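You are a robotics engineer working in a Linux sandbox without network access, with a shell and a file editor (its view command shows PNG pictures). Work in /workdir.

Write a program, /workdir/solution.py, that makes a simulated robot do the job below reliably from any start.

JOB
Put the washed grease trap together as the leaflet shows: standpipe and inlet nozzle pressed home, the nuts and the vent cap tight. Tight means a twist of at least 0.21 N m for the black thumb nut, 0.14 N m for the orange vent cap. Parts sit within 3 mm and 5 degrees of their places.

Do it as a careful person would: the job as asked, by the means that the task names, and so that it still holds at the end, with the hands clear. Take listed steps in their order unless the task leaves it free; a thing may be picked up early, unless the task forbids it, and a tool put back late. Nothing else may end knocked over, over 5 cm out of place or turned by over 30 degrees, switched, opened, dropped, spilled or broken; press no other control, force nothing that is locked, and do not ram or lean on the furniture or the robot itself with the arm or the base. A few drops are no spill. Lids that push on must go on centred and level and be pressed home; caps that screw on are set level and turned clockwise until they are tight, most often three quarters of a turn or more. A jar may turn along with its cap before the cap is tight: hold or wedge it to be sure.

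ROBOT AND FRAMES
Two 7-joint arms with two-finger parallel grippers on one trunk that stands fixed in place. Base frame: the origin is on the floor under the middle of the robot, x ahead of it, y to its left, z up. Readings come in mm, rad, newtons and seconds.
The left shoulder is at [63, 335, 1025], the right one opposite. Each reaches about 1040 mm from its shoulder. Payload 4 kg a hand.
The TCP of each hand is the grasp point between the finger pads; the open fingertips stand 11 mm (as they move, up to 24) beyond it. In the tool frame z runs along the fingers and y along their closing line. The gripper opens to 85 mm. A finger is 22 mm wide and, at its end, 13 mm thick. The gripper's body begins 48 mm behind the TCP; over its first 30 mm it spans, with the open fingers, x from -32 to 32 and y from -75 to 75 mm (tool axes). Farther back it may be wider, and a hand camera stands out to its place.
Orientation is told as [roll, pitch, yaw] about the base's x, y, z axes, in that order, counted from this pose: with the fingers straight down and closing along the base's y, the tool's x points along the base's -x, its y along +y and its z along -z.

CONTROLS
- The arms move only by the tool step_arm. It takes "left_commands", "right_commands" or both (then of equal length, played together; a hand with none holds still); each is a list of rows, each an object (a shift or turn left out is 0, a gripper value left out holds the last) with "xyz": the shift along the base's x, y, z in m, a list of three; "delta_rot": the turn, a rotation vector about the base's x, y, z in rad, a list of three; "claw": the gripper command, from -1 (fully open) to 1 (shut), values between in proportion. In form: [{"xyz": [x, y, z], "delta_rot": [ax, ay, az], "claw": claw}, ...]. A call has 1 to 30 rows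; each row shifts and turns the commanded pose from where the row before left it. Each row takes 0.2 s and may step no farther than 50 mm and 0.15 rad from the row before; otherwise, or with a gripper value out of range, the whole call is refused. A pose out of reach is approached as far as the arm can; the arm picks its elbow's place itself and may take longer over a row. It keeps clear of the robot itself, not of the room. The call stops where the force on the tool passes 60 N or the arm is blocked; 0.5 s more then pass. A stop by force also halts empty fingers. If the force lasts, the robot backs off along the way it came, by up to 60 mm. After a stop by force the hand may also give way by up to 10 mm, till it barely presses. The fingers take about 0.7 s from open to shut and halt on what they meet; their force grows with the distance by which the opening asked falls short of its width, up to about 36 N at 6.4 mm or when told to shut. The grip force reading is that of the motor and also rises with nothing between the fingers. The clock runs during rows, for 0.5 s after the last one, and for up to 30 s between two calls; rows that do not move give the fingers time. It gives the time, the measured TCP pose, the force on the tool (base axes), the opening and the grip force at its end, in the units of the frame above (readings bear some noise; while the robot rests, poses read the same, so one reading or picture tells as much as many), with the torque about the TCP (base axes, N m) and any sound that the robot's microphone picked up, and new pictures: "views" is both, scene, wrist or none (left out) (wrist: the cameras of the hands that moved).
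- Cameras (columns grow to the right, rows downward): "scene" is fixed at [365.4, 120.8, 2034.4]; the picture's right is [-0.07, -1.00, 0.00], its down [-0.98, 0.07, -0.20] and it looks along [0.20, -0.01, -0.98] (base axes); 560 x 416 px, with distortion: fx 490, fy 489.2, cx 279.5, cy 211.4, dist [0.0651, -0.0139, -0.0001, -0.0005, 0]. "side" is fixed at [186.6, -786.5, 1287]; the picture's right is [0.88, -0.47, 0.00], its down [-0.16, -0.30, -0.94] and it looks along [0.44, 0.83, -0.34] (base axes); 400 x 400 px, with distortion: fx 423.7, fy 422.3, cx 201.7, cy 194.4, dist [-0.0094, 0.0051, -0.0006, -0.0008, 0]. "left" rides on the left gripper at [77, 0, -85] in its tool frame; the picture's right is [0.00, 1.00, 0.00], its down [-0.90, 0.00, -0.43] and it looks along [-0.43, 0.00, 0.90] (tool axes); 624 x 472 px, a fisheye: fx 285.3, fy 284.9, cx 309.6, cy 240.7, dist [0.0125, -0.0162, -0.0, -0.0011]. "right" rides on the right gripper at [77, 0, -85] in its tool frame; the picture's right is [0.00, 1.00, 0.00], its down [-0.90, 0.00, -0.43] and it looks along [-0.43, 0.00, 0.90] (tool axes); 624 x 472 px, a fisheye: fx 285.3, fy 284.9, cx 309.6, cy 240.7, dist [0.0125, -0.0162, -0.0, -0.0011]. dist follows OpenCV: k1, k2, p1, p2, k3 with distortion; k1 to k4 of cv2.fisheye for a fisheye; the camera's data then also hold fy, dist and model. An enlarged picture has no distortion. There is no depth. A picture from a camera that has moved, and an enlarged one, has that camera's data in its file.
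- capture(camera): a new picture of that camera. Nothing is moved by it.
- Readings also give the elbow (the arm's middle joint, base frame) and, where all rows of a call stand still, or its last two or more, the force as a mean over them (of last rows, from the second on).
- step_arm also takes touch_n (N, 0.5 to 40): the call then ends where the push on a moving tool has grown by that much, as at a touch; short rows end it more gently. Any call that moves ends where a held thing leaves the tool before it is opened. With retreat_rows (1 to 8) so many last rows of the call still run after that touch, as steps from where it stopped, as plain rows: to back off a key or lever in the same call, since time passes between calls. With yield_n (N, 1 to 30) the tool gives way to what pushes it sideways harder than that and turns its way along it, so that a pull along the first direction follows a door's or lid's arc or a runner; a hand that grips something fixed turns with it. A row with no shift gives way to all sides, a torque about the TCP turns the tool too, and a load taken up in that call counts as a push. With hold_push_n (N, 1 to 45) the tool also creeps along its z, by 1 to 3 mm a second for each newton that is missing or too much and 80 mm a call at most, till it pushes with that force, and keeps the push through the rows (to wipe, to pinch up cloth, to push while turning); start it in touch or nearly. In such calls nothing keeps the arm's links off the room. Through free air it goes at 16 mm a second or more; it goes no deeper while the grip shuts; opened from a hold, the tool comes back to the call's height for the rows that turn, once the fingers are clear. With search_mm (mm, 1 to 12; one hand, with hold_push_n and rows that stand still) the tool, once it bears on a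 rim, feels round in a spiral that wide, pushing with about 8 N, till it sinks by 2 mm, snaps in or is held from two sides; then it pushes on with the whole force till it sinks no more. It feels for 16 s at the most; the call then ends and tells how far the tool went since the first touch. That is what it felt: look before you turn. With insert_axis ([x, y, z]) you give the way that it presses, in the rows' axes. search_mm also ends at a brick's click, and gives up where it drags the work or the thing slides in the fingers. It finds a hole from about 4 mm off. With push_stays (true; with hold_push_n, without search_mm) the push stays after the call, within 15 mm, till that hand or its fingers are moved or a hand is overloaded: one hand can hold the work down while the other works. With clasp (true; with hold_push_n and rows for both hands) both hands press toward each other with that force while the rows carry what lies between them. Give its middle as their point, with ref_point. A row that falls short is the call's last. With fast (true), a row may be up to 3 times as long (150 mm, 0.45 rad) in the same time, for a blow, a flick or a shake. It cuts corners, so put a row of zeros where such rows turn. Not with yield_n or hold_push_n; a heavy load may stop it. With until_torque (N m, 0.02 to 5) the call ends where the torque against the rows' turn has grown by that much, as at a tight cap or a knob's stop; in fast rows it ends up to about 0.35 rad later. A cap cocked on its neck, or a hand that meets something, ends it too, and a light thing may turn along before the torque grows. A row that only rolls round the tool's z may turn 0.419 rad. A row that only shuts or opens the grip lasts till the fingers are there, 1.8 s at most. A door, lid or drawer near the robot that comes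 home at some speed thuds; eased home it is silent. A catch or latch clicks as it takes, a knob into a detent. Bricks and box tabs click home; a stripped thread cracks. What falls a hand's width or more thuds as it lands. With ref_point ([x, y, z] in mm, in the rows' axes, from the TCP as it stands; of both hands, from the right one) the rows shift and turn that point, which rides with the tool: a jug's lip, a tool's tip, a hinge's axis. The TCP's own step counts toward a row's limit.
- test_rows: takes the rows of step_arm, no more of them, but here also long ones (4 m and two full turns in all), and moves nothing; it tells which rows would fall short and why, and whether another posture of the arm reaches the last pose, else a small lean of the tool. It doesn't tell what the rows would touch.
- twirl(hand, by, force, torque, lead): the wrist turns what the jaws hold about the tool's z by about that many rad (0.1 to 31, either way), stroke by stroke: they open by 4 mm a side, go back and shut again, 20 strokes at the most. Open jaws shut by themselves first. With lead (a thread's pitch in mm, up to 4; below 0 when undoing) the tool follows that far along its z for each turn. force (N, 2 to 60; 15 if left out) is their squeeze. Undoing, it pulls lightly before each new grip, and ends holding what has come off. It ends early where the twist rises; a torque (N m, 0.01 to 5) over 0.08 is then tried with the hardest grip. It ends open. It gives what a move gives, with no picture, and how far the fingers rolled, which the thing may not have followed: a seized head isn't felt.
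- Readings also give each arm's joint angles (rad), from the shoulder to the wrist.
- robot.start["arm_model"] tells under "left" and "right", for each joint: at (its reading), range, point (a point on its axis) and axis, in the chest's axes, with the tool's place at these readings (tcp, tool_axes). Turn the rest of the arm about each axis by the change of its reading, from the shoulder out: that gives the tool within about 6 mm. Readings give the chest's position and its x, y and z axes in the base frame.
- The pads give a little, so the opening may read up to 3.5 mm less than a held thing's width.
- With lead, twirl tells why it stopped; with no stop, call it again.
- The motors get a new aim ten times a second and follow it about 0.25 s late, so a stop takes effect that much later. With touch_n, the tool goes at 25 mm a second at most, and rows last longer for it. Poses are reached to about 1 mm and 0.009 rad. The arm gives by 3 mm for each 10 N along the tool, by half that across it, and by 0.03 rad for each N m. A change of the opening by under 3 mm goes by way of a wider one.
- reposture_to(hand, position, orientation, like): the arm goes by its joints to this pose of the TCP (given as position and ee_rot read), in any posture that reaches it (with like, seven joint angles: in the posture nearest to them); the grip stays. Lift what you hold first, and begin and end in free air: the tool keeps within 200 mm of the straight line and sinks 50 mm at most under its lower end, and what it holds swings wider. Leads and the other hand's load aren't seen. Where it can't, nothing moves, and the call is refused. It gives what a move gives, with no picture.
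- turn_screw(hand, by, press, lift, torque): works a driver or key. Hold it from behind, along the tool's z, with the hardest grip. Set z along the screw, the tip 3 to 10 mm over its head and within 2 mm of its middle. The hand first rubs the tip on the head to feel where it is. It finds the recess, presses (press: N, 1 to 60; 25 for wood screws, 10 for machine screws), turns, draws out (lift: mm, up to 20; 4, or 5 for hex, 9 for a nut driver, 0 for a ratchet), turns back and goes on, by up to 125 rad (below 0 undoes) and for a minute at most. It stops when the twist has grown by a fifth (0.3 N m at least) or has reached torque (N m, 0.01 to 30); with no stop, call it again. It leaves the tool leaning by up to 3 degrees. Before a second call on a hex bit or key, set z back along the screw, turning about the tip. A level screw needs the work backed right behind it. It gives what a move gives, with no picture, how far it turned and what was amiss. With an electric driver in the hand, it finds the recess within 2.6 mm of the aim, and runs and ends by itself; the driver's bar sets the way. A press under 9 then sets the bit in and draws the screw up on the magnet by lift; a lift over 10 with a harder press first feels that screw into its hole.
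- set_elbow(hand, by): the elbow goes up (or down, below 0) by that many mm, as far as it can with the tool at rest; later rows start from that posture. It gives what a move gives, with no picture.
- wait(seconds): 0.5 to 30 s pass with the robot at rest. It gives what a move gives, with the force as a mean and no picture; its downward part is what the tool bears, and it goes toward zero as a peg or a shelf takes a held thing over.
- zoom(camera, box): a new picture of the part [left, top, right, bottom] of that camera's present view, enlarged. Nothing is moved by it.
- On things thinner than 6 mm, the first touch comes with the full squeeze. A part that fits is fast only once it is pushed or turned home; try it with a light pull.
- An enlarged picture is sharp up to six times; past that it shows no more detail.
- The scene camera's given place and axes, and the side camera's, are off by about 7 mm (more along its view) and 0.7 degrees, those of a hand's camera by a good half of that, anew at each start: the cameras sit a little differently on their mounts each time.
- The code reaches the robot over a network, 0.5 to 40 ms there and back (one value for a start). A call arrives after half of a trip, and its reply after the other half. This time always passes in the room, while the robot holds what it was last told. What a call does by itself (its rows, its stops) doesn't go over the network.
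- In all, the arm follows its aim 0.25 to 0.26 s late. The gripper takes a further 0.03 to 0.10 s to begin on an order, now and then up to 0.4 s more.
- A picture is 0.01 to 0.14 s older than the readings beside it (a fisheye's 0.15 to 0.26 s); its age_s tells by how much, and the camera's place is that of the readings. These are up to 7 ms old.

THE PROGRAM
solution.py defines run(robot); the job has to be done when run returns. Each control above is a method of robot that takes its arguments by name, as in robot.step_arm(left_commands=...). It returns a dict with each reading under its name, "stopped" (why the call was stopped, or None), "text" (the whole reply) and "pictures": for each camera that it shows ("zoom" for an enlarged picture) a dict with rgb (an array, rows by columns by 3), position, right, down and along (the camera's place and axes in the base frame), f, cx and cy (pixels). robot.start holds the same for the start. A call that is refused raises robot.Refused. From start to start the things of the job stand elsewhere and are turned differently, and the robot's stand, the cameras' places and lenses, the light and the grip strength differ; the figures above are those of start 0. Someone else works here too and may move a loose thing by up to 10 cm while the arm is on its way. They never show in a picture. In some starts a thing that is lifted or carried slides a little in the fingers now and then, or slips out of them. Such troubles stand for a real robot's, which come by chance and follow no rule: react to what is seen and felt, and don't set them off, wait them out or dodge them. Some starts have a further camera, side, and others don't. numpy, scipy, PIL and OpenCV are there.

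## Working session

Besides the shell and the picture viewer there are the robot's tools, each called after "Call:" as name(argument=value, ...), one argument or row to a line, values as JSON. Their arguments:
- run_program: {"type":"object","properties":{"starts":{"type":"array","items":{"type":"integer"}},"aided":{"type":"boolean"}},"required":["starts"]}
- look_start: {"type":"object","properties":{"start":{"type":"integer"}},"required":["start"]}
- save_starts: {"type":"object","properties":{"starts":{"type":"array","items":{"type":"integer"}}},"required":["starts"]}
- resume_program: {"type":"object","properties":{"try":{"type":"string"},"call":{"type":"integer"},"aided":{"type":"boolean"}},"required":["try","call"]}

Start 0 reads:
time_s: 0.0
left_position: [345.5, 148.7, 1188.4]
left_ee_rot: [0.0, 0.0, 0.0]
left_ft_force: [0.4, 0.0, 0.4]
left_torque: [0.01, 0.01, -0.05]
left_gripper_width: 85.2
left_grasp_force: 0.0
left_joint angles: [0.56, 0.068, -0.002, 1.332, 0.0, 1.742, 2.58]
left_elbow: [88.0, 319.5, 1445.4]
right_position: [422.4, -181.6, 1107.3]
right_ee_rot: [0.0, 0.0, 0.0]
right_ft_force: [-0.5, 0.1, 0.1]
right_torque: [-0.03, -0.02, -0.02]
right_gripper_width: 85.0
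right_grasp_force: 0.0
right_joint angles: [-0.3, 0.305, -0.949, 1.429, 0.248, 1.531, 2.505]
right_elbow: [170.6, -372.3, 1429.1]
chest position: [-0.1, 0.0, 1025.0]
chest axes: [[1.0, 0.0, 0.0], [0.0, 1.0, 0.0], [0.0, 0.0, 1.0]]
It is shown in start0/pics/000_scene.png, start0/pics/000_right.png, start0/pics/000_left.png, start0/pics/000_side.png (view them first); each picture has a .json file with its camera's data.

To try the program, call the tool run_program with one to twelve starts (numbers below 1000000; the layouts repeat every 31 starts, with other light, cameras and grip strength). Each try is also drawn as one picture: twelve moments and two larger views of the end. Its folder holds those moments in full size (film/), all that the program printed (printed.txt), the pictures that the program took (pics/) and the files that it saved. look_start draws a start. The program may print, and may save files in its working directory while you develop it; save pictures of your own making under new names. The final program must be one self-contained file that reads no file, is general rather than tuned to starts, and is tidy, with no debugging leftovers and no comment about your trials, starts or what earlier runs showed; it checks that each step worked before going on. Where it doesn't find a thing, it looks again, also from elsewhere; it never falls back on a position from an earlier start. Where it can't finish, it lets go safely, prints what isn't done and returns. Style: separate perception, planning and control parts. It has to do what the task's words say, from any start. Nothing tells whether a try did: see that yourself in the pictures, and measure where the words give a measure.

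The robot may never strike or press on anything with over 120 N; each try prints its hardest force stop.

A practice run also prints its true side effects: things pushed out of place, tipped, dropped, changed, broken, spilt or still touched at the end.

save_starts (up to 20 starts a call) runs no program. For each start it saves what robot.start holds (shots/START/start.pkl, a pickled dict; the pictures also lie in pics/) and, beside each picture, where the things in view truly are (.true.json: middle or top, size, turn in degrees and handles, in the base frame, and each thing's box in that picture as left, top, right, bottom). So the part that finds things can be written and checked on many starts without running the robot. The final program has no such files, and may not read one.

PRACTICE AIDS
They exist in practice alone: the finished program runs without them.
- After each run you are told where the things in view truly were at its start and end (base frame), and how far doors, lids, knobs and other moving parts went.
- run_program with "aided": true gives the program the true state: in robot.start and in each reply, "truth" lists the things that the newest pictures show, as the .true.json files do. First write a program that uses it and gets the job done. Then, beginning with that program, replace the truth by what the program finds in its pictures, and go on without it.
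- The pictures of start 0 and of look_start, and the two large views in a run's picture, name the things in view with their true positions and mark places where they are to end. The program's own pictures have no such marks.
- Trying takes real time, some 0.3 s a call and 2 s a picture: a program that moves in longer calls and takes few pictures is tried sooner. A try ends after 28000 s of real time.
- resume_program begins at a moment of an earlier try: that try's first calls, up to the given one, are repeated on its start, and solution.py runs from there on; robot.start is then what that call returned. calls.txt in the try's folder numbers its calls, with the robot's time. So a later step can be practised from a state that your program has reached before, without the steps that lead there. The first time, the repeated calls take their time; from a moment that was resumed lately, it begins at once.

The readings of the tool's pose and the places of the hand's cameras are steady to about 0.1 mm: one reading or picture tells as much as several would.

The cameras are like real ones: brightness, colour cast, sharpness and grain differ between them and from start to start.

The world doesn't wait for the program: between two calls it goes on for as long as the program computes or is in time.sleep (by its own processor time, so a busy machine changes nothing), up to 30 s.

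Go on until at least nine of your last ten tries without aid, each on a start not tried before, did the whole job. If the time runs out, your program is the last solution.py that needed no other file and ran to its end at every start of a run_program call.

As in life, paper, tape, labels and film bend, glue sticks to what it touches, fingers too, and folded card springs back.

```bash
cd /workdir; ls -laR . | head -60; cat start0/pics/*.json; nproc; python3 -V; pip list 2>/dev/null | head -50
```

```text
.:
total 16
drwxr-xr-x  4 agent agent 4096 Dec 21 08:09 .
drwxr-xr-x 22 root  root  4096 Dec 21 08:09 ..
drwxr-xr-x  2 agent agent 4096 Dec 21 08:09 pics
drwxr-xr-x  3 agent agent 4096 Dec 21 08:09 start0

./pics:
total 8
drwxr-xr-x 2 agent agent 4096 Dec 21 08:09 .
drwxr-xr-x 4 agent agent 4096 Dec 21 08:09 ..

./start0:
total 12
drwxr-xr-x 3 agent agent 4096 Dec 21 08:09 .
drwxr-xr-x 4 agent agent 4096 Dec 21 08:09 ..
drwxr-xr-x 2 agent agent 4096 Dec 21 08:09 pics

./start0/pics:
total 1372
drwxr-xr-x 2 agent agent   4096 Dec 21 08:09 .
drwxr-xr-x 3 agent agent   4096 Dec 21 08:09 ..
-rw-r--r-- 1 agent agent    264 Jan  1  1970 000_left.json
-rw-r--r-- 1 agent agent 386558 Jan  1  1970 000_left.png
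-rw-r--r-- 1 agent agent    266 Jan  1  1970 000_right.json
-rw-r--r-- 1 agent agent 388476 Jan  1  1970 000_right.png
-rw-r--r-- 1 agent agent    276 Jan  1  1970 000_scene.json
-rw-r--r-- 1 agent agent 351258 Jan  1  1970 000_scene.png
-rw-r--r-- 1 agent agent    276 Jan  1  1970 000_side.json
-rw-r--r-- 1 agent agent 248856 Jan  1  1970 000_side.png
{"position": [268.7, 148.5, 1273.5], "right": [0.0004, 1.0, 0.0019], "down": [0.9028, -0.0012, 0.43], "along": [0.43, 0.0016, -0.9028], "f": 285.3, "cx": 309.6, "cy": 240.7, "fy": 284.9, "dist": [0.0125, -0.0162, -0.0, -0.0011], "model": "fisheye", "age_s": 0.228}{"position": [346.2, -181.0, 1192.8], "right": [0.0003, 1.0, 0.0015], "down": [0.903, -0.001, 0.4299], "along": [0.4299, 0.0012, -0.903], "f": 285.3, "cx": 309.6, "cy": 240.7, "fy": 284.9, "dist": [0.0125, -0.0162, -0.0, -0.0011], "model": "fisheye", "age_s": 0.219}{"position": [365.4, 120.8, 2034.4], "right": [-0.0688, -0.9976, 0.0], "down": [-0.9768, 0.0673, -0.2034], "along": [0.2029, -0.014, -0.9791], "f": 490.0, "cx": 279.5, "cy": 211.4, "fy": 489.2, "dist": [0.0651, -0.0139, -0.0001, -0.0005, 0], "model": "radial", "age_s": 0.036}{"position": [186.6, -786.5, 1287.0], "right": [0.8819, -0.4713, 0.0], "down": [-0.1626, -0.3042, -0.9386], "along": [0.4424, 0.8278, -0.345], "f": 423.7, "cx": 201.7, "cy": 194.4, "fy": 422.3, "dist": [-0.0094, 0.0051, -0.0006, -0.0008, 0], "model": "radial", "age_s": 0.036}2
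Python 3.13.15
```

View /workdir/start0/pics/000_scene.png

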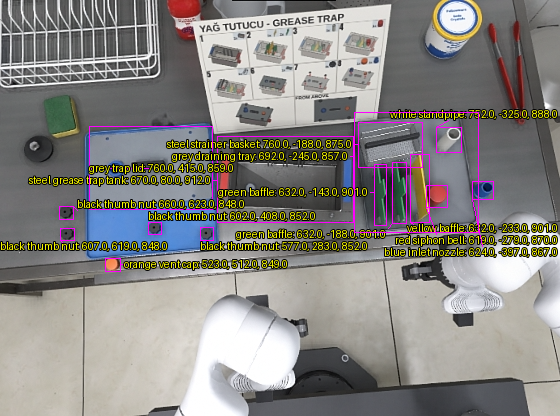

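View /workdir/start0/pics/000_right.png

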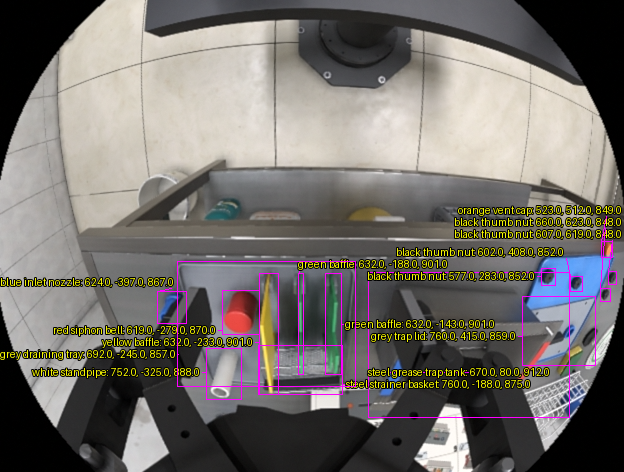

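View /workdir/start0/pics/000_left.png

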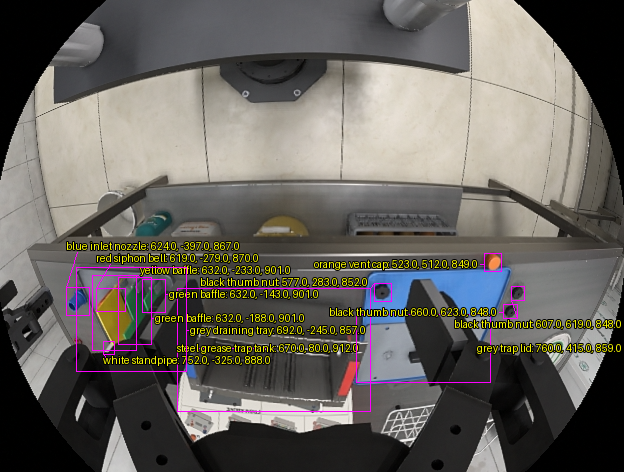

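View /workdir/start0/pics/000_side.png

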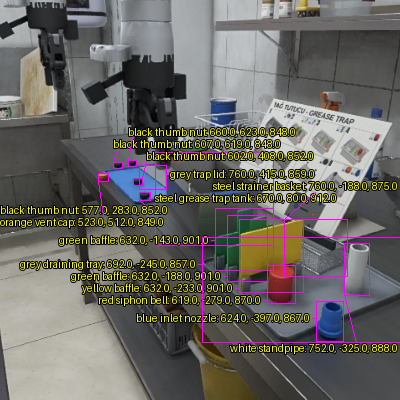

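Call:
save_starts(
  starts=[0,1,2,3,4,5,6,7,8,9,10,11,12,13,14,15,16,17,18,19],
)

```text
shots/0: start.pkl, pics/000_scene.true.json, pics/000_right.true.json, pics/000_left.true.json, pics/000_side.true.json
shots/1: start.pkl, pics/000_scene.true.json, pics/000_right.true.json, pics/000_left.true.json, pics/000_side.true.json
shots/2: start.pkl, pics/000_scene.true.json, pics/000_right.true.json, pics/000_left.true.json, pics/000_side.true.json
shots/3: start.pkl, pics/000_scene.true.json, pics/000_right.true.json, pics/000_left.true.json, pics/000_side.true.json
shots/4: start.pkl, pics/000_scene.true.json, pics/000_right.true.json, pics/000_left.true.json, pics/000_side.true.json
shots/5: start.pkl, pics/000_scene.true.json, pics/000_right.true.json, pics/000_left.true.json, pics/000_side.true.json
shots/6: start.pkl, pics/000_scene.true.json, pics/000_right.true.json, pics/000_left.true.json, pics/000_side.true.json
shots/7: start.pkl, pics/000_scene.true.json, pics/000_right.true.json, pics/000_left.true.json, pics/000_side.true.json
shots/8: start.pkl, pics/000_scene.true.json, pics/000_right.true.json, pics/000_left.true.json, pics/000_side.true.json
shots/9: start.pkl, pics/000_scene.true.json, pics/000_right.true.json, pics/000_left.true.json, pics/000_side.true.json
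shots/10: start.pkl, pics/000_scene.true.json, pics/000_right.true.json, pics/000_left.true.json, pics/000_side.true.json
shots/11: start.pkl, pics/000_scene.true.json, pics/000_right.true.json, pics/000_left.true.json, pics/000_side.true.json
shots/12: start.pkl, pics/000_scene.true.json, pics/000_right.true.json, pics/000_left.true.json, pics/000_side.true.json
shots/13: start.pkl, pics/000_scene.true.json, pics/000_right.true.json, pics/000_left.true.json, pics/000_side.true.json
shots/14: start.pkl, pics/000_scene.true.json, pics/000_right.true.json, pics/000_left.true.json, pics/000_side.true.json
shots/15: start.pkl, pics/000_scene.true.json, pics/000_right.true.json, pics/000_left.true.json, pics/000_side.true.json
shots/16: start.pkl, pics/000_scene.true.json, pics/000_right.true.json, pics/000_left.true.json, pics/000_side.true.json
shots/17: start.pkl, pics/000_scene.true.json, pics/000_right.true.json, pics/000_left.true.json, pics/000_side.true.json
shots/18: start.pkl, pics/000_scene.true.json, pics/000_right.true.json, pics/000_left.true.json, pics/000_side.true.json
shots/19: start.pkl, pics/000_scene.true.json, pics/000_right.true.json, pics/000_left.true.json, pics/000_side.true.json
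```

```bash
cd /workdir; cat > solution.py <<'E'
from PIL import Image
def run(robot):
    print({k:(v if k not in('pictures',) else list(v)) for k,v in robot.start.items()})
    for n,b in enumerate([[190,0,400,140],[195,25,300,104],[290,15,395,94],[205,60,310,139],[295,55,400,134],[210,125,360,235],[345,110,505,240],[50,120,230,275]]):
        r=robot.zoom(camera='scene',box=b)
        print(r['text'], r['pictures']['zoom']['rgb'].shape)
    r=robot.zoom(camera='side',box=[240,80,400,240])
E
```

```text
(no output)
```

Call:
run_program(
  starts=[0],
  aided=true,
)

```text
start 0: the program ran to its end; ended at 0 s after 9 calls; force stops 0; side effects: none; picture: runs/002_start0/film.png
truly, at the start (base frame, mm): steel grease trap tank middle [670.0, 80.0, 912.0], turned 83.0 degrees; green baffle middle [632.0, -143.0, 901.0], turned -90.0 degrees; yellow baffle middle [632.0, -233.0, 901.0], turned -90.0 degrees; green baffle middle [632.0, -188.0, 901.0], turned -90.0 degrees; red siphon bell middle [619.0, -279.0, 870.0], turned 112.0 degrees; steel strainer basket middle [760.0, -188.0, 875.0], turned 7.0 degrees; grey trap lid middle [760.0, 415.0, 859.0], turned -90.0 degrees; white standpipe middle [752.0, -325.0, 888.0], turned -90.0 degrees; black thumb nut middle [602.0, 408.0, 852.0], turned 175.0 degrees; black thumb nut middle [577.0, 283.0, 852.0], turned 79.0 degrees; black thumb nut middle [607.0, 619.0, 848.0], turned -52.0 degrees; black thumb nut middle [660.0, 623.0, 848.0], turned -170.0 degrees; blue inlet nozzle middle [624.0, -397.0, 867.0], turned 77.0 degrees; orange vent cap middle [523.0, 512.0, 849.0], turned 178.0 degrees; grey draining tray middle [692.0, -245.0, 857.0], turned -90.0 degrees
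truly, at the end (base frame, mm): steel grease trap tank middle [670.0, 80.0, 912.0], turned 83.0 degrees; green baffle middle [632.0, -143.0, 901.0], turned -90.0 degrees; yellow baffle middle [632.0, -233.0, 901.0], turned -90.0 degrees; green baffle middle [632.0, -188.0, 901.0], turned -90.0 degrees; red siphon bell middle [619.0, -279.0, 870.0], turned 112.0 degrees; steel strainer basket middle [760.0, -188.0, 875.0], turned 7.0 degrees; grey trap lid middle [760.0, 415.0, 859.0], turned -90.0 degrees; white standpipe middle [752.0, -325.0, 888.0], turned -90.0 degrees; black thumb nut middle [602.0, 408.0, 852.0], turned 175.0 degrees; black thumb nut middle [577.0, 283.0, 852.0], turned 79.0 degrees; black thumb nut middle [607.0, 619.0, 848.0], turned -52.0 degrees; black thumb nut middle [660.0, 623.0, 848.0], turned -170.0 degrees; blue inlet nozzle middle [624.0, -397.0, 867.0], turned 77.0 degrees; orange vent cap middle [523.0, 512.0, 849.0], turned 178.0 degrees; grey draining tray middle [692.0, -245.0, 857.0], turned -90.0 degrees
ue inlet nozzle', 'centre': [624.0, -397.0, 867.0], 'size': [40.0, 40.0, 55.0], 'yaw': 77.0, 'tilt': 0, 'foot_top_z': [840.0, 894.0]}, {'name': 'orange vent cap', 'centre': [523.0, 512.0, 849.0], 'size': [30.0, 30.0, 19.0], 'yaw': 178.0, 'tilt': 0, 'foot_top_z': [840.0, 859.0]}, {'name': 'grey draining tray', 'centre': [692.0, -245.0, 857.0], 'size': [270.0, 290.0, 34.0], 'yaw': -90.0, 'tilt': 0, 'foot_top_z': [840.0, 874.0]}], 'pictures': ['scene', 'right', 'left', 'side'], 'arm_model': {'left': {'at': [0.55973, 0.06789, -0.00209, 1.33238, 0.00017, 1.74149, 2.5796], 'range': [[-3.05433, 3.05433], [-2.19911, 2.19911], [-3.05433, 3.05433], [0.03491, 2.53073], [-3.05433, 3.05433], [-2.04204, 2.04204], [-3.05433, 3.05433]], 'point':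 [[60.0, 330.0, -128.4], [62.9, 334.6, 0.0], [78.3, 332.4, 209.9], [87.0, 319.4, 419.8], [257.5, 204.6, 455.2], [345.7, 148.8, 473.2], [345.6, 148.7, 305.7]], 'axis': [[0.0, 0.0, -1.0], [0.531, 0.8474, 0.0], [0.0575, -0.036, 0.9977], [0.5328, 0.8463, -0.0001], [0.834, -0.525, 0.1698], [0.5327, 0.8463, 0.0], [-0.0001, 0.0, -1.0]], 'slides': [False, False, False, False, False, False, False], 'tcp': [345.6, 148.7, 163.7], 'tool_axes': [[-1.0, -0.0001, 0.0001], [-0.0001, 1.0, 0.0], [-0.0001, 0.0, -1.0]]}, 'right': {'at': [-0.30037, 0.30508, -0.94946, 1.4303, 0.24714, 1.53135, 2.5049], 'range': [[-3.05433, 3.05433], [-2.19911, 2.19911], [-3.05433, 3.05433], [0.03491, 2.53073], [-3.05433, 3.05433], [-2.04204, 2.04204], [-3.05433, 3.05433]], 'point': [[60.0, -330.0, -128.4], [58.4, -335.1, 0.0], [116.9, -359.9, 200.7], [173.6, -373.6, 402.9], [337.5, -244.8, 396.2], [422.5, -181.7, 392.0], [422.4, -181.6, 224.6]], 'axis': [[0.0, 0.0, 1.0], [0.2958, 0.9552, 0.0], [-0.2869, 0.0888, -0.9538], [-0.5687, 0.7854, 0.2442], [-0.8035, -0.594, 0.0395], [-0.5945, 0.8041, -0.0002], [-0.0001, 0.0002, 1.0]], 'slides': [False, False, False, False, False, False, False], 'tcp': [422.4, -181.6, 82.5], 'tool_axes': [[-1.0, 0.0, -0.0001], [0.0, 1.0, -0.0002], [0.0001, -0.0002, -1.0]]}}}
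2.68 times; it has an f, cx and cy of its own (414, 560, 3)
5.31 times; it has an f, cx and cy of its own (414, 560, 3)
5.30 times; it has an f, cx and cy of its own (414, 560, 3)
5.28 times; it has an f, cx and cy of its own (414, 560, 3)
5.27 times; it has an f, cx and cy of its own (414, 560, 3)
3.74 times; it has an f, cx and cy of its own (414, 560, 3)
3.19 times; it has an f, cx and cy of its own (414, 560, 3)
2.67 times; it has an f, cx and cy of its own (414, 560, 3)
```

```bash
cd /workdir; ls -R runs | head -50; cat runs/002_start0/printed.txt | head -c 6000; echo; cat shots/0/pics/000_scene.true.json; ls shots/0/pics
```

```text
runs:
002_start0

runs/002_start0:
calls.txt
film
film.png
pics
printed.txt
solution.py

runs/002_start0/film:
00_0s.png
01_0s.png
02_0s.png
03_0s.png
04_0s.png
05_0s.png
06_0s.png
07_0s.png
08_0s.png
09_0s.png
10_0s.png
11_0s.png

runs/002_start0/pics:
000_left.json
000_left.png
000_right.json
000_right.png
000_scene.json
000_scene.png
000_side.json
000_side.png
001_zoom.json
001_zoom.png
002_zoom.json
002_zoom.png
003_zoom.json
003_zoom.png
004_zoom.json
004_zoom.png
005_zoom.json
005_zoom.png
006_zoom.json
006_zoom.png
007_zoom.json
007_zoom.png
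008_zoom.json
008_zoom.png
{'stopped': None, 'text': 'time_s: 0.0\nleft_position: [345.5, 148.7, 1188.4]\nleft_ee_rot: [0.0, 0.0, 0.0]\nleft_ft_force: [0.4, 0.0, 0.4]\nleft_torque: [0.01, 0.01, -0.05]\nleft_gripper_width: 85.2\nleft_grasp_force: 0.0\nleft_joint angles: [0.56, 0.068, -0.002, 1.332, 0.0, 1.742, 2.58]\nleft_elbow: [88.0, 319.5, 1445.4]\nright_position: [422.4, -181.6, 1107.3]\nright_ee_rot: [0.0, 0.0, 0.0]\nright_ft_force: [-0.5, 0.1, 0.1]\nright_torque: [-0.03, -0.02, -0.02]\nright_gripper_width: 85.0\nright_grasp_force: 0.0\nright_joint angles: [-0.3, 0.305, -0.949, 1.429, 0.248, 1.531, 2.505]\nright_elbow: [170.6, -372.3, 1429.1]\nchest position: [-0.1, 0.0, 1025.0]\nchest axes: [[1.0, 0.0, 0.0], [0.0, 1.0, 0.0], [0.0, 0.0, 1.0]]', 'time_s': 0.0, 'left_position': [345.5, 148.7, 1188.4], 'left_ee_rot': [0.0, 0.0, 0.0], 'left_ft_force': [0.4, 0.0, 0.4], 'left_torque': [0.01, 0.01, -0.05], 'left_gripper_width': 85.2, 'left_grasp_force': 0.0, 'left_joint angles': [0.56, 0.068, -0.002, 1.332, 0.0, 1.742, 2.58], 'left_elbow': [88.0, 319.5, 1445.4], 'right_position': [422.4, -181.6, 1107.3], 'right_ee_rot': [0.0, 0.0, 0.0], 'right_ft_force': [-0.5, 0.1, 0.1], 'right_torque': [-0.03, -0.02, -0.02], 'right_gripper_width': 85.0, 'right_grasp_force': 0.0, 'right_joint angles': [-0.3, 0.305, -0.949, 1.429, 0.248, 1.531, 2.505], 'right_elbow': [170.6, -372.3, 1429.1], 'chest position': [-0.1, 0.0, 1025.0], 'chest axes': [[1.0, 0.0, 0.0], [0.0, 1.0, 0.0], [0.0, 0.0, 1.0]], 'truth': [{'name': 'steel grease trap tank', 'centre': [670.0, 80.0, 912.0], 'size': [300.0, 190.0, 144.0], 'yaw': 83.0, 'tilt': 0, 'foot_top_z': [840.0, 984.0]}, {'name': 'green baffle', 'centre': [632.0, -143.0, 901.0], 'size': [4.0, 138.0, 115.0], 'yaw': -90.0, 'tilt': 2, 'foot_top_z': [844.0, 959.0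]}, {'name': 'yellow baffle', 'centre': [632.0, -233.0, 901.0], 'size': [4.0, 138.0, 115.0], 'yaw': -90.0, 'tilt': 3, 'foot_top_z': [844.0, 959.0]}, {'name': 'green baffle', 'centre': [632.0, -188.0, 901.0], 'size': [4.0, 138.0, 115.0], 'yaw': -90.0, 'tilt': 2, 'foot_top_z': [844.0, 959.0]}, {'name': 'red siphon bell', 'centre': [619.0, -279.0, 870.0], 'size': [44.0, 44.0, 52.0], 'yaw': 112.0, 'tilt': 0, 'foot_top_z': [844.0, 896.0]}, {'name': 'steel strainer basket', 'centre': [760.0, -188.0, 875.0], 'size': [78.0, 135.0, 63.0], 'yaw': 7.0, 'tilt': 0, 'foot_top_z': [844.0, 907.0]}, {'name': 'grey trap lid', 'centre': [760.0, 415.0, 859.0], 'size': [300.0, 190.0, 31.0], 'yaw': -90.0, 'tilt': 0, 'foot_top_z': [844.0, 875.0]}, {'name': 'white standpipe', 'centre': [752.0, -325.0, 888.0], 'size': [32.0, 32.0, 88.0], 'yaw': -90.0, 'tilt': 0, 'foot_top_z': [844.0, 932.0]}, {'name': 'black thumb nut', 'centre': [602.0, 408.0, 852.0], 'size': [30.0, 30.0, 17.0], 'yaw': 175.0, 'tilt': 0, 'foot_top_z': [844.0, 861.0]}, {'name': 'black thumb nut', 'centre': [577.0, 283.0, 852.0], 'size': [30.0, 30.0, 17.0], 'yaw': 79.0, 'tilt': 0, 'foot_top_z': [844.0, 861.0]}, {'name': 'black thumb nut', 'centre': [607.0, 619.0, 848.0], 'size': [30.0, 30.0, 17.0], 'yaw': -52.0, 'tilt': 0, 'foot_top_z': [840.0, 857.0]}, {'name': 'black thumb nut', 'centre': [660.0, 623.0, 848.0], 'size': [30.0, 30.0, 17.0], 'yaw': -170.0, 'tilt': 0, 'foot_top_z': [840.0, 857.0]}, {'name': 'blue inlet nozzle', 'centre': [624.0, -397.0, 867.0], 'size': [40.0, 40.0, 55.0], 'yaw': 77.0, 'tilt': 0, 'foot_top_z': [840.0, 894.0]}, {'name': 'orange vent cap', 'centre': [523.0, 512.0, 849.0], 'size': [30.0, 30.0, 19.0], 'yaw': 178.0, 'tilt': 0, 'foot_top_z': [840.0, 859.0]}, {'name': 'grey draining tray', 'centre': [692.0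, -245.0, 857.0], 'size': [270.0, 290.0, 34.0], 'yaw': -90.0, 'tilt': 0, 'foot_top_z': [840.0, 874.0]}], 'pictures': ['scene', 'right', 'left', 'side'], 'arm_model': {'left': {'at': [0.55973, 0.06789, -0.00209, 1.33238, 0.00017, 1.74149, 2.5796], 'range': [[-3.05433, 3.05433], [-2.19911, 2.19911], [-3.05433, 3.05433], [0.03491, 2.53073], [-3.05433, 3.05433], [-2.04204, 2.04204], [-3.05433, 3.05433]], 'point': [[60.0, 330.0, -128.4], [62.9, 334.6, 0.0], [78.3, 332.4, 209.9], [87.0, 319.4, 419.8], [257.5, 204.6, 455.2], [345.7, 148.8, 473.2], [345.6, 148.7, 305.7]], 'axis': [[0.0, 0.0, -1.0], [0.531, 0.8474, 0.0], [0.0575, -0.036, 0.9977], [0.5328, 0.8463, -0.0001], [0.834, -0.525, 0.1698], [0.5327, 0.8463, 0.0], [-0.0001, 0.0, -1.0]], 'slides': [False, False, False, False, False, False, False], 'tcp': [345.6, 148.7, 163.7], 'tool_axes': [[-1.0, -0.0001, 0.0001], [-0.0001, 1.0, 0.0], [-0.0001, 0.0, -1.0]]}, 'right': {'at': [-0.30037, 0.30508, -0.94946, 1.4303, 0.24714, 1.53135, 2.5049], 'range': [[-3.05433, 3.05433], [-2.19911, 2.19911], [-3.05433, 3.05433], [0.03491, 2.53073], [-3.05433, 3.05433], [-2.04204, 2.04204], [-3.05433, 3.05433]], 'point': [[60.0, -330.0, -128.4], [58.4, -335.1, 0.0], [116.9, -359.9, 200.7], [173.6, -373.6, 402.9], [337.5, -244.8, 396.2], [422.5, -181.7, 392.0], [422.4, -181.6, 224.6]], 'axis': [[0.0, 0.0, 1.0], [0.2958, 0.9552, 0.0], [-0.2869, 0.0888, -0.9538], [-0.5687, 0.7854, 0.2442], [-0.8035, -0.594, 0.0395], [-0.5945, 0.8041, -0.0002], [-0.0001, 0.0002, 1.0]], 'slides': [False, False, False, False, False, False, False], 'tcp': [422.4, -181.6, 82.5], 'tool_axes': [[-1.0, 0.0, -0.0001], [0.0, 1.0, -0.0002], [0.0001, -0.0002, -1.0]]}}}
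2.68 times; it has an f, cx and cy of its own (414, 560, 3)
5.31 times; it has an f, cx and cy of its own (414, 560, 3)
5.30 times; it has an f, cx and cy of its own (414, 560, 3)
5.28 times; it has an f, cx and cy of its own (414, 560, 3)
5.27 times; it has an f, cx and cy of its own (414, 560, 3)
3.74 times; it has an f, cx and cy of its own (414, 560, 3)
3.19 times; it has an f, cx and cy of its own (414, 560, 3)
2.67 times; it has an f, cx and cy of its own (414, 560, 3)

{"time_s": 0.0, "things": [{"name": "steel grease trap tank", "centre": [670.0, 80.0, 912.0], "size": [300.0, 190.0, 144.0], "yaw": 83.0, "tilt": 0, "foot_top_z": [840.0, 984.0], "box": [217, 136, 353, 222]}, {"name": "green baffle", "centre": [632.0, -143.0, 901.0], "size": [4.0, 138.0, 115.0], "yaw": -90.0, "tilt": 2, "foot_top_z": [844.0, 959.0], "box": [374, 164, 386, 225]}, {"name": "yellow baffle", "centre": [632.0, -233.0, 901.0], "size": [4.0, 138.0, 115.0], "yaw": -90.0, "tilt": 3, "foot_top_z": [844.0, 959.0], "box": [410, 154, 429, 222]}, {"name": "green baffle", "centre": [632.0, -188.0, 901.0], "size": [4.0, 138.0, 115.0], "yaw": -90.0, "tilt": 2, "foot_top_z": [844.0, 959.0], "box": [392, 162, 406, 223]}, {"name": "red siphon bell", "centre": [619.0, -279.0, 870.0], "size": [44.0, 44.0, 52.0], "yaw": 112.0, "tilt": 0, "foot_top_z": [844.0, 896.0], "box": [426, 185, 447, 207]}, {"name": "steel strainer basket", "centre": [760.0, -188.0, 875.0], "size": [78.0, 135.0, 63.0], "yaw": 7.0, "tilt": 0, "foot_top_z": [844.0, 907.0], "box": [358, 122, 422, 167]}, {"name": "grey trap lid", "centre": [760.0, 415.0, 859.0], "size": [300.0, 190.0, 31.0], "yaw": -90.0, "tilt": 0, "foot_top_z": [844.0, 875.0], "box": [89, 126, 212, 209]}, {"name": "white standpipe", "centre": [752.0, -325.0, 888.0], "size":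 [32.0, 32.0, 88.0], "yaw": -90.0, "tilt": 0, "foot_top_z": [844.0, 932.0], "box": [436, 127, 461, 152]}, {"name": "black thumb nut", "centre": [602.0, 408.0, 852.0], "size": [30.0, 30.0, 17.0], "yaw": 175.0, "tilt": 0, "foot_top_z": [844.0, 861.0], "box": [148, 222, 161, 234]}, {"name": "black thumb nut", "centre": [577.0, 283.0, 852.0], "size": [30.0, 30.0, 17.0], "yaw": 79.0, "tilt": 0, "foot_top_z": [844.0, 861.0], "box": [200, 227, 213, 240]}, {"name": "black thumb nut", "centre": [607.0, 619.0, 848.0], "size": [30.0, 30.0, 17.0], "yaw": -52.0, "tilt": 0, "foot_top_z": [840.0, 857.0], "box": [60, 228, 74, 240]}, {"name": "black thumb nut", "centre": [660.0, 623.0, 848.0], "size": [30.0, 30.0, 17.0], "yaw": -170.0, "tilt": 0, "foot_top_z": [840.0, 857.0], "box": [59, 206, 73, 219]}, {"name": "blue inlet nozzle", "centre": [624.0, -397.0, 867.0], "size": [40.0, 40.0, 55.0], "yaw": 77.0, "tilt": 0, "foot_top_z": [840.0, 894.0], "box": [472, 181, 493, 199]}, {"name": "orange vent cap", "centre": [523.0, 512.0, 849.0], "size": [30.0, 30.0, 19.0], "yaw": 178.0, "tilt": 0, "foot_top_z": [840.0, 859.0], "box": [105, 258, 120, 271]}, {"name": "grey draining tray", "centre": [692.0, -245.0, 857.0], "size": [270.0, 290.0, 34.0], "yaw": -90.0, "tilt": 0, "foot_top_z": [840.0, 874.0], "box": [354, 112, 478, 232]}]}000_left.json
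000_left.png
000_left.true.json
000_right.json
000_right.png
000_right.true.json
000_scene.json
000_scene.png
000_scene.true.json
000_side.json
000_side.png
000_side.true.json
```

View /workdir/runs/002_start0/pics/001_zoom.png

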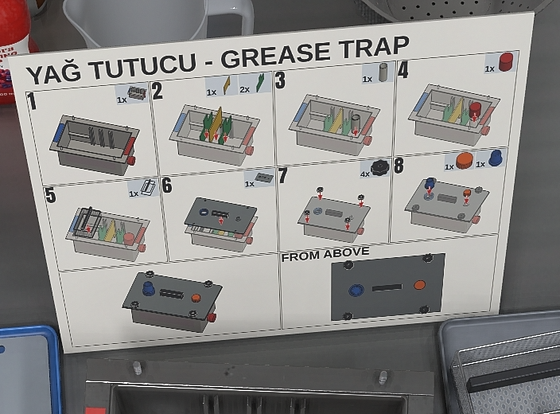

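```bash
cd /workdir; mkdir -p v; cat > mont.py <<'E'
import sys
from PIL import Image
def mont(files,out,cols=2,scale=1):
    ims=[Image.open(f).convert('RGB') if isinstance(f,str) else Image.fromarray(f) for f in files]
    ims=[i.resize((int(i.width*scale),int(i.height*scale)),Image.LANCZOS) for i in ims]
    w=max(i.width for i in ims);h=max(i.height for i in ims)
    rows=(len(ims)+cols-1)//cols
    M=Image.new('RGB',(w*cols,h*rows))
    for k,i in enumerate(ims): M.paste(i,((k%cols)*w,(k//cols)*h))
    M.save(out)
if __name__=='__main__':
    mont(sys.argv[4:],sys.argv[1],int(sys.argv[2]),float(sys.argv[3]))
E
python3 mont.py v/a.png 2 1.4 runs/002_start0/pics/00[2-5]_zoom.png; python3 mont.py v/b.png 2 1.4 runs/002_start0/pics/00[6-9]_zoom.png
```

```text
(no output)
```

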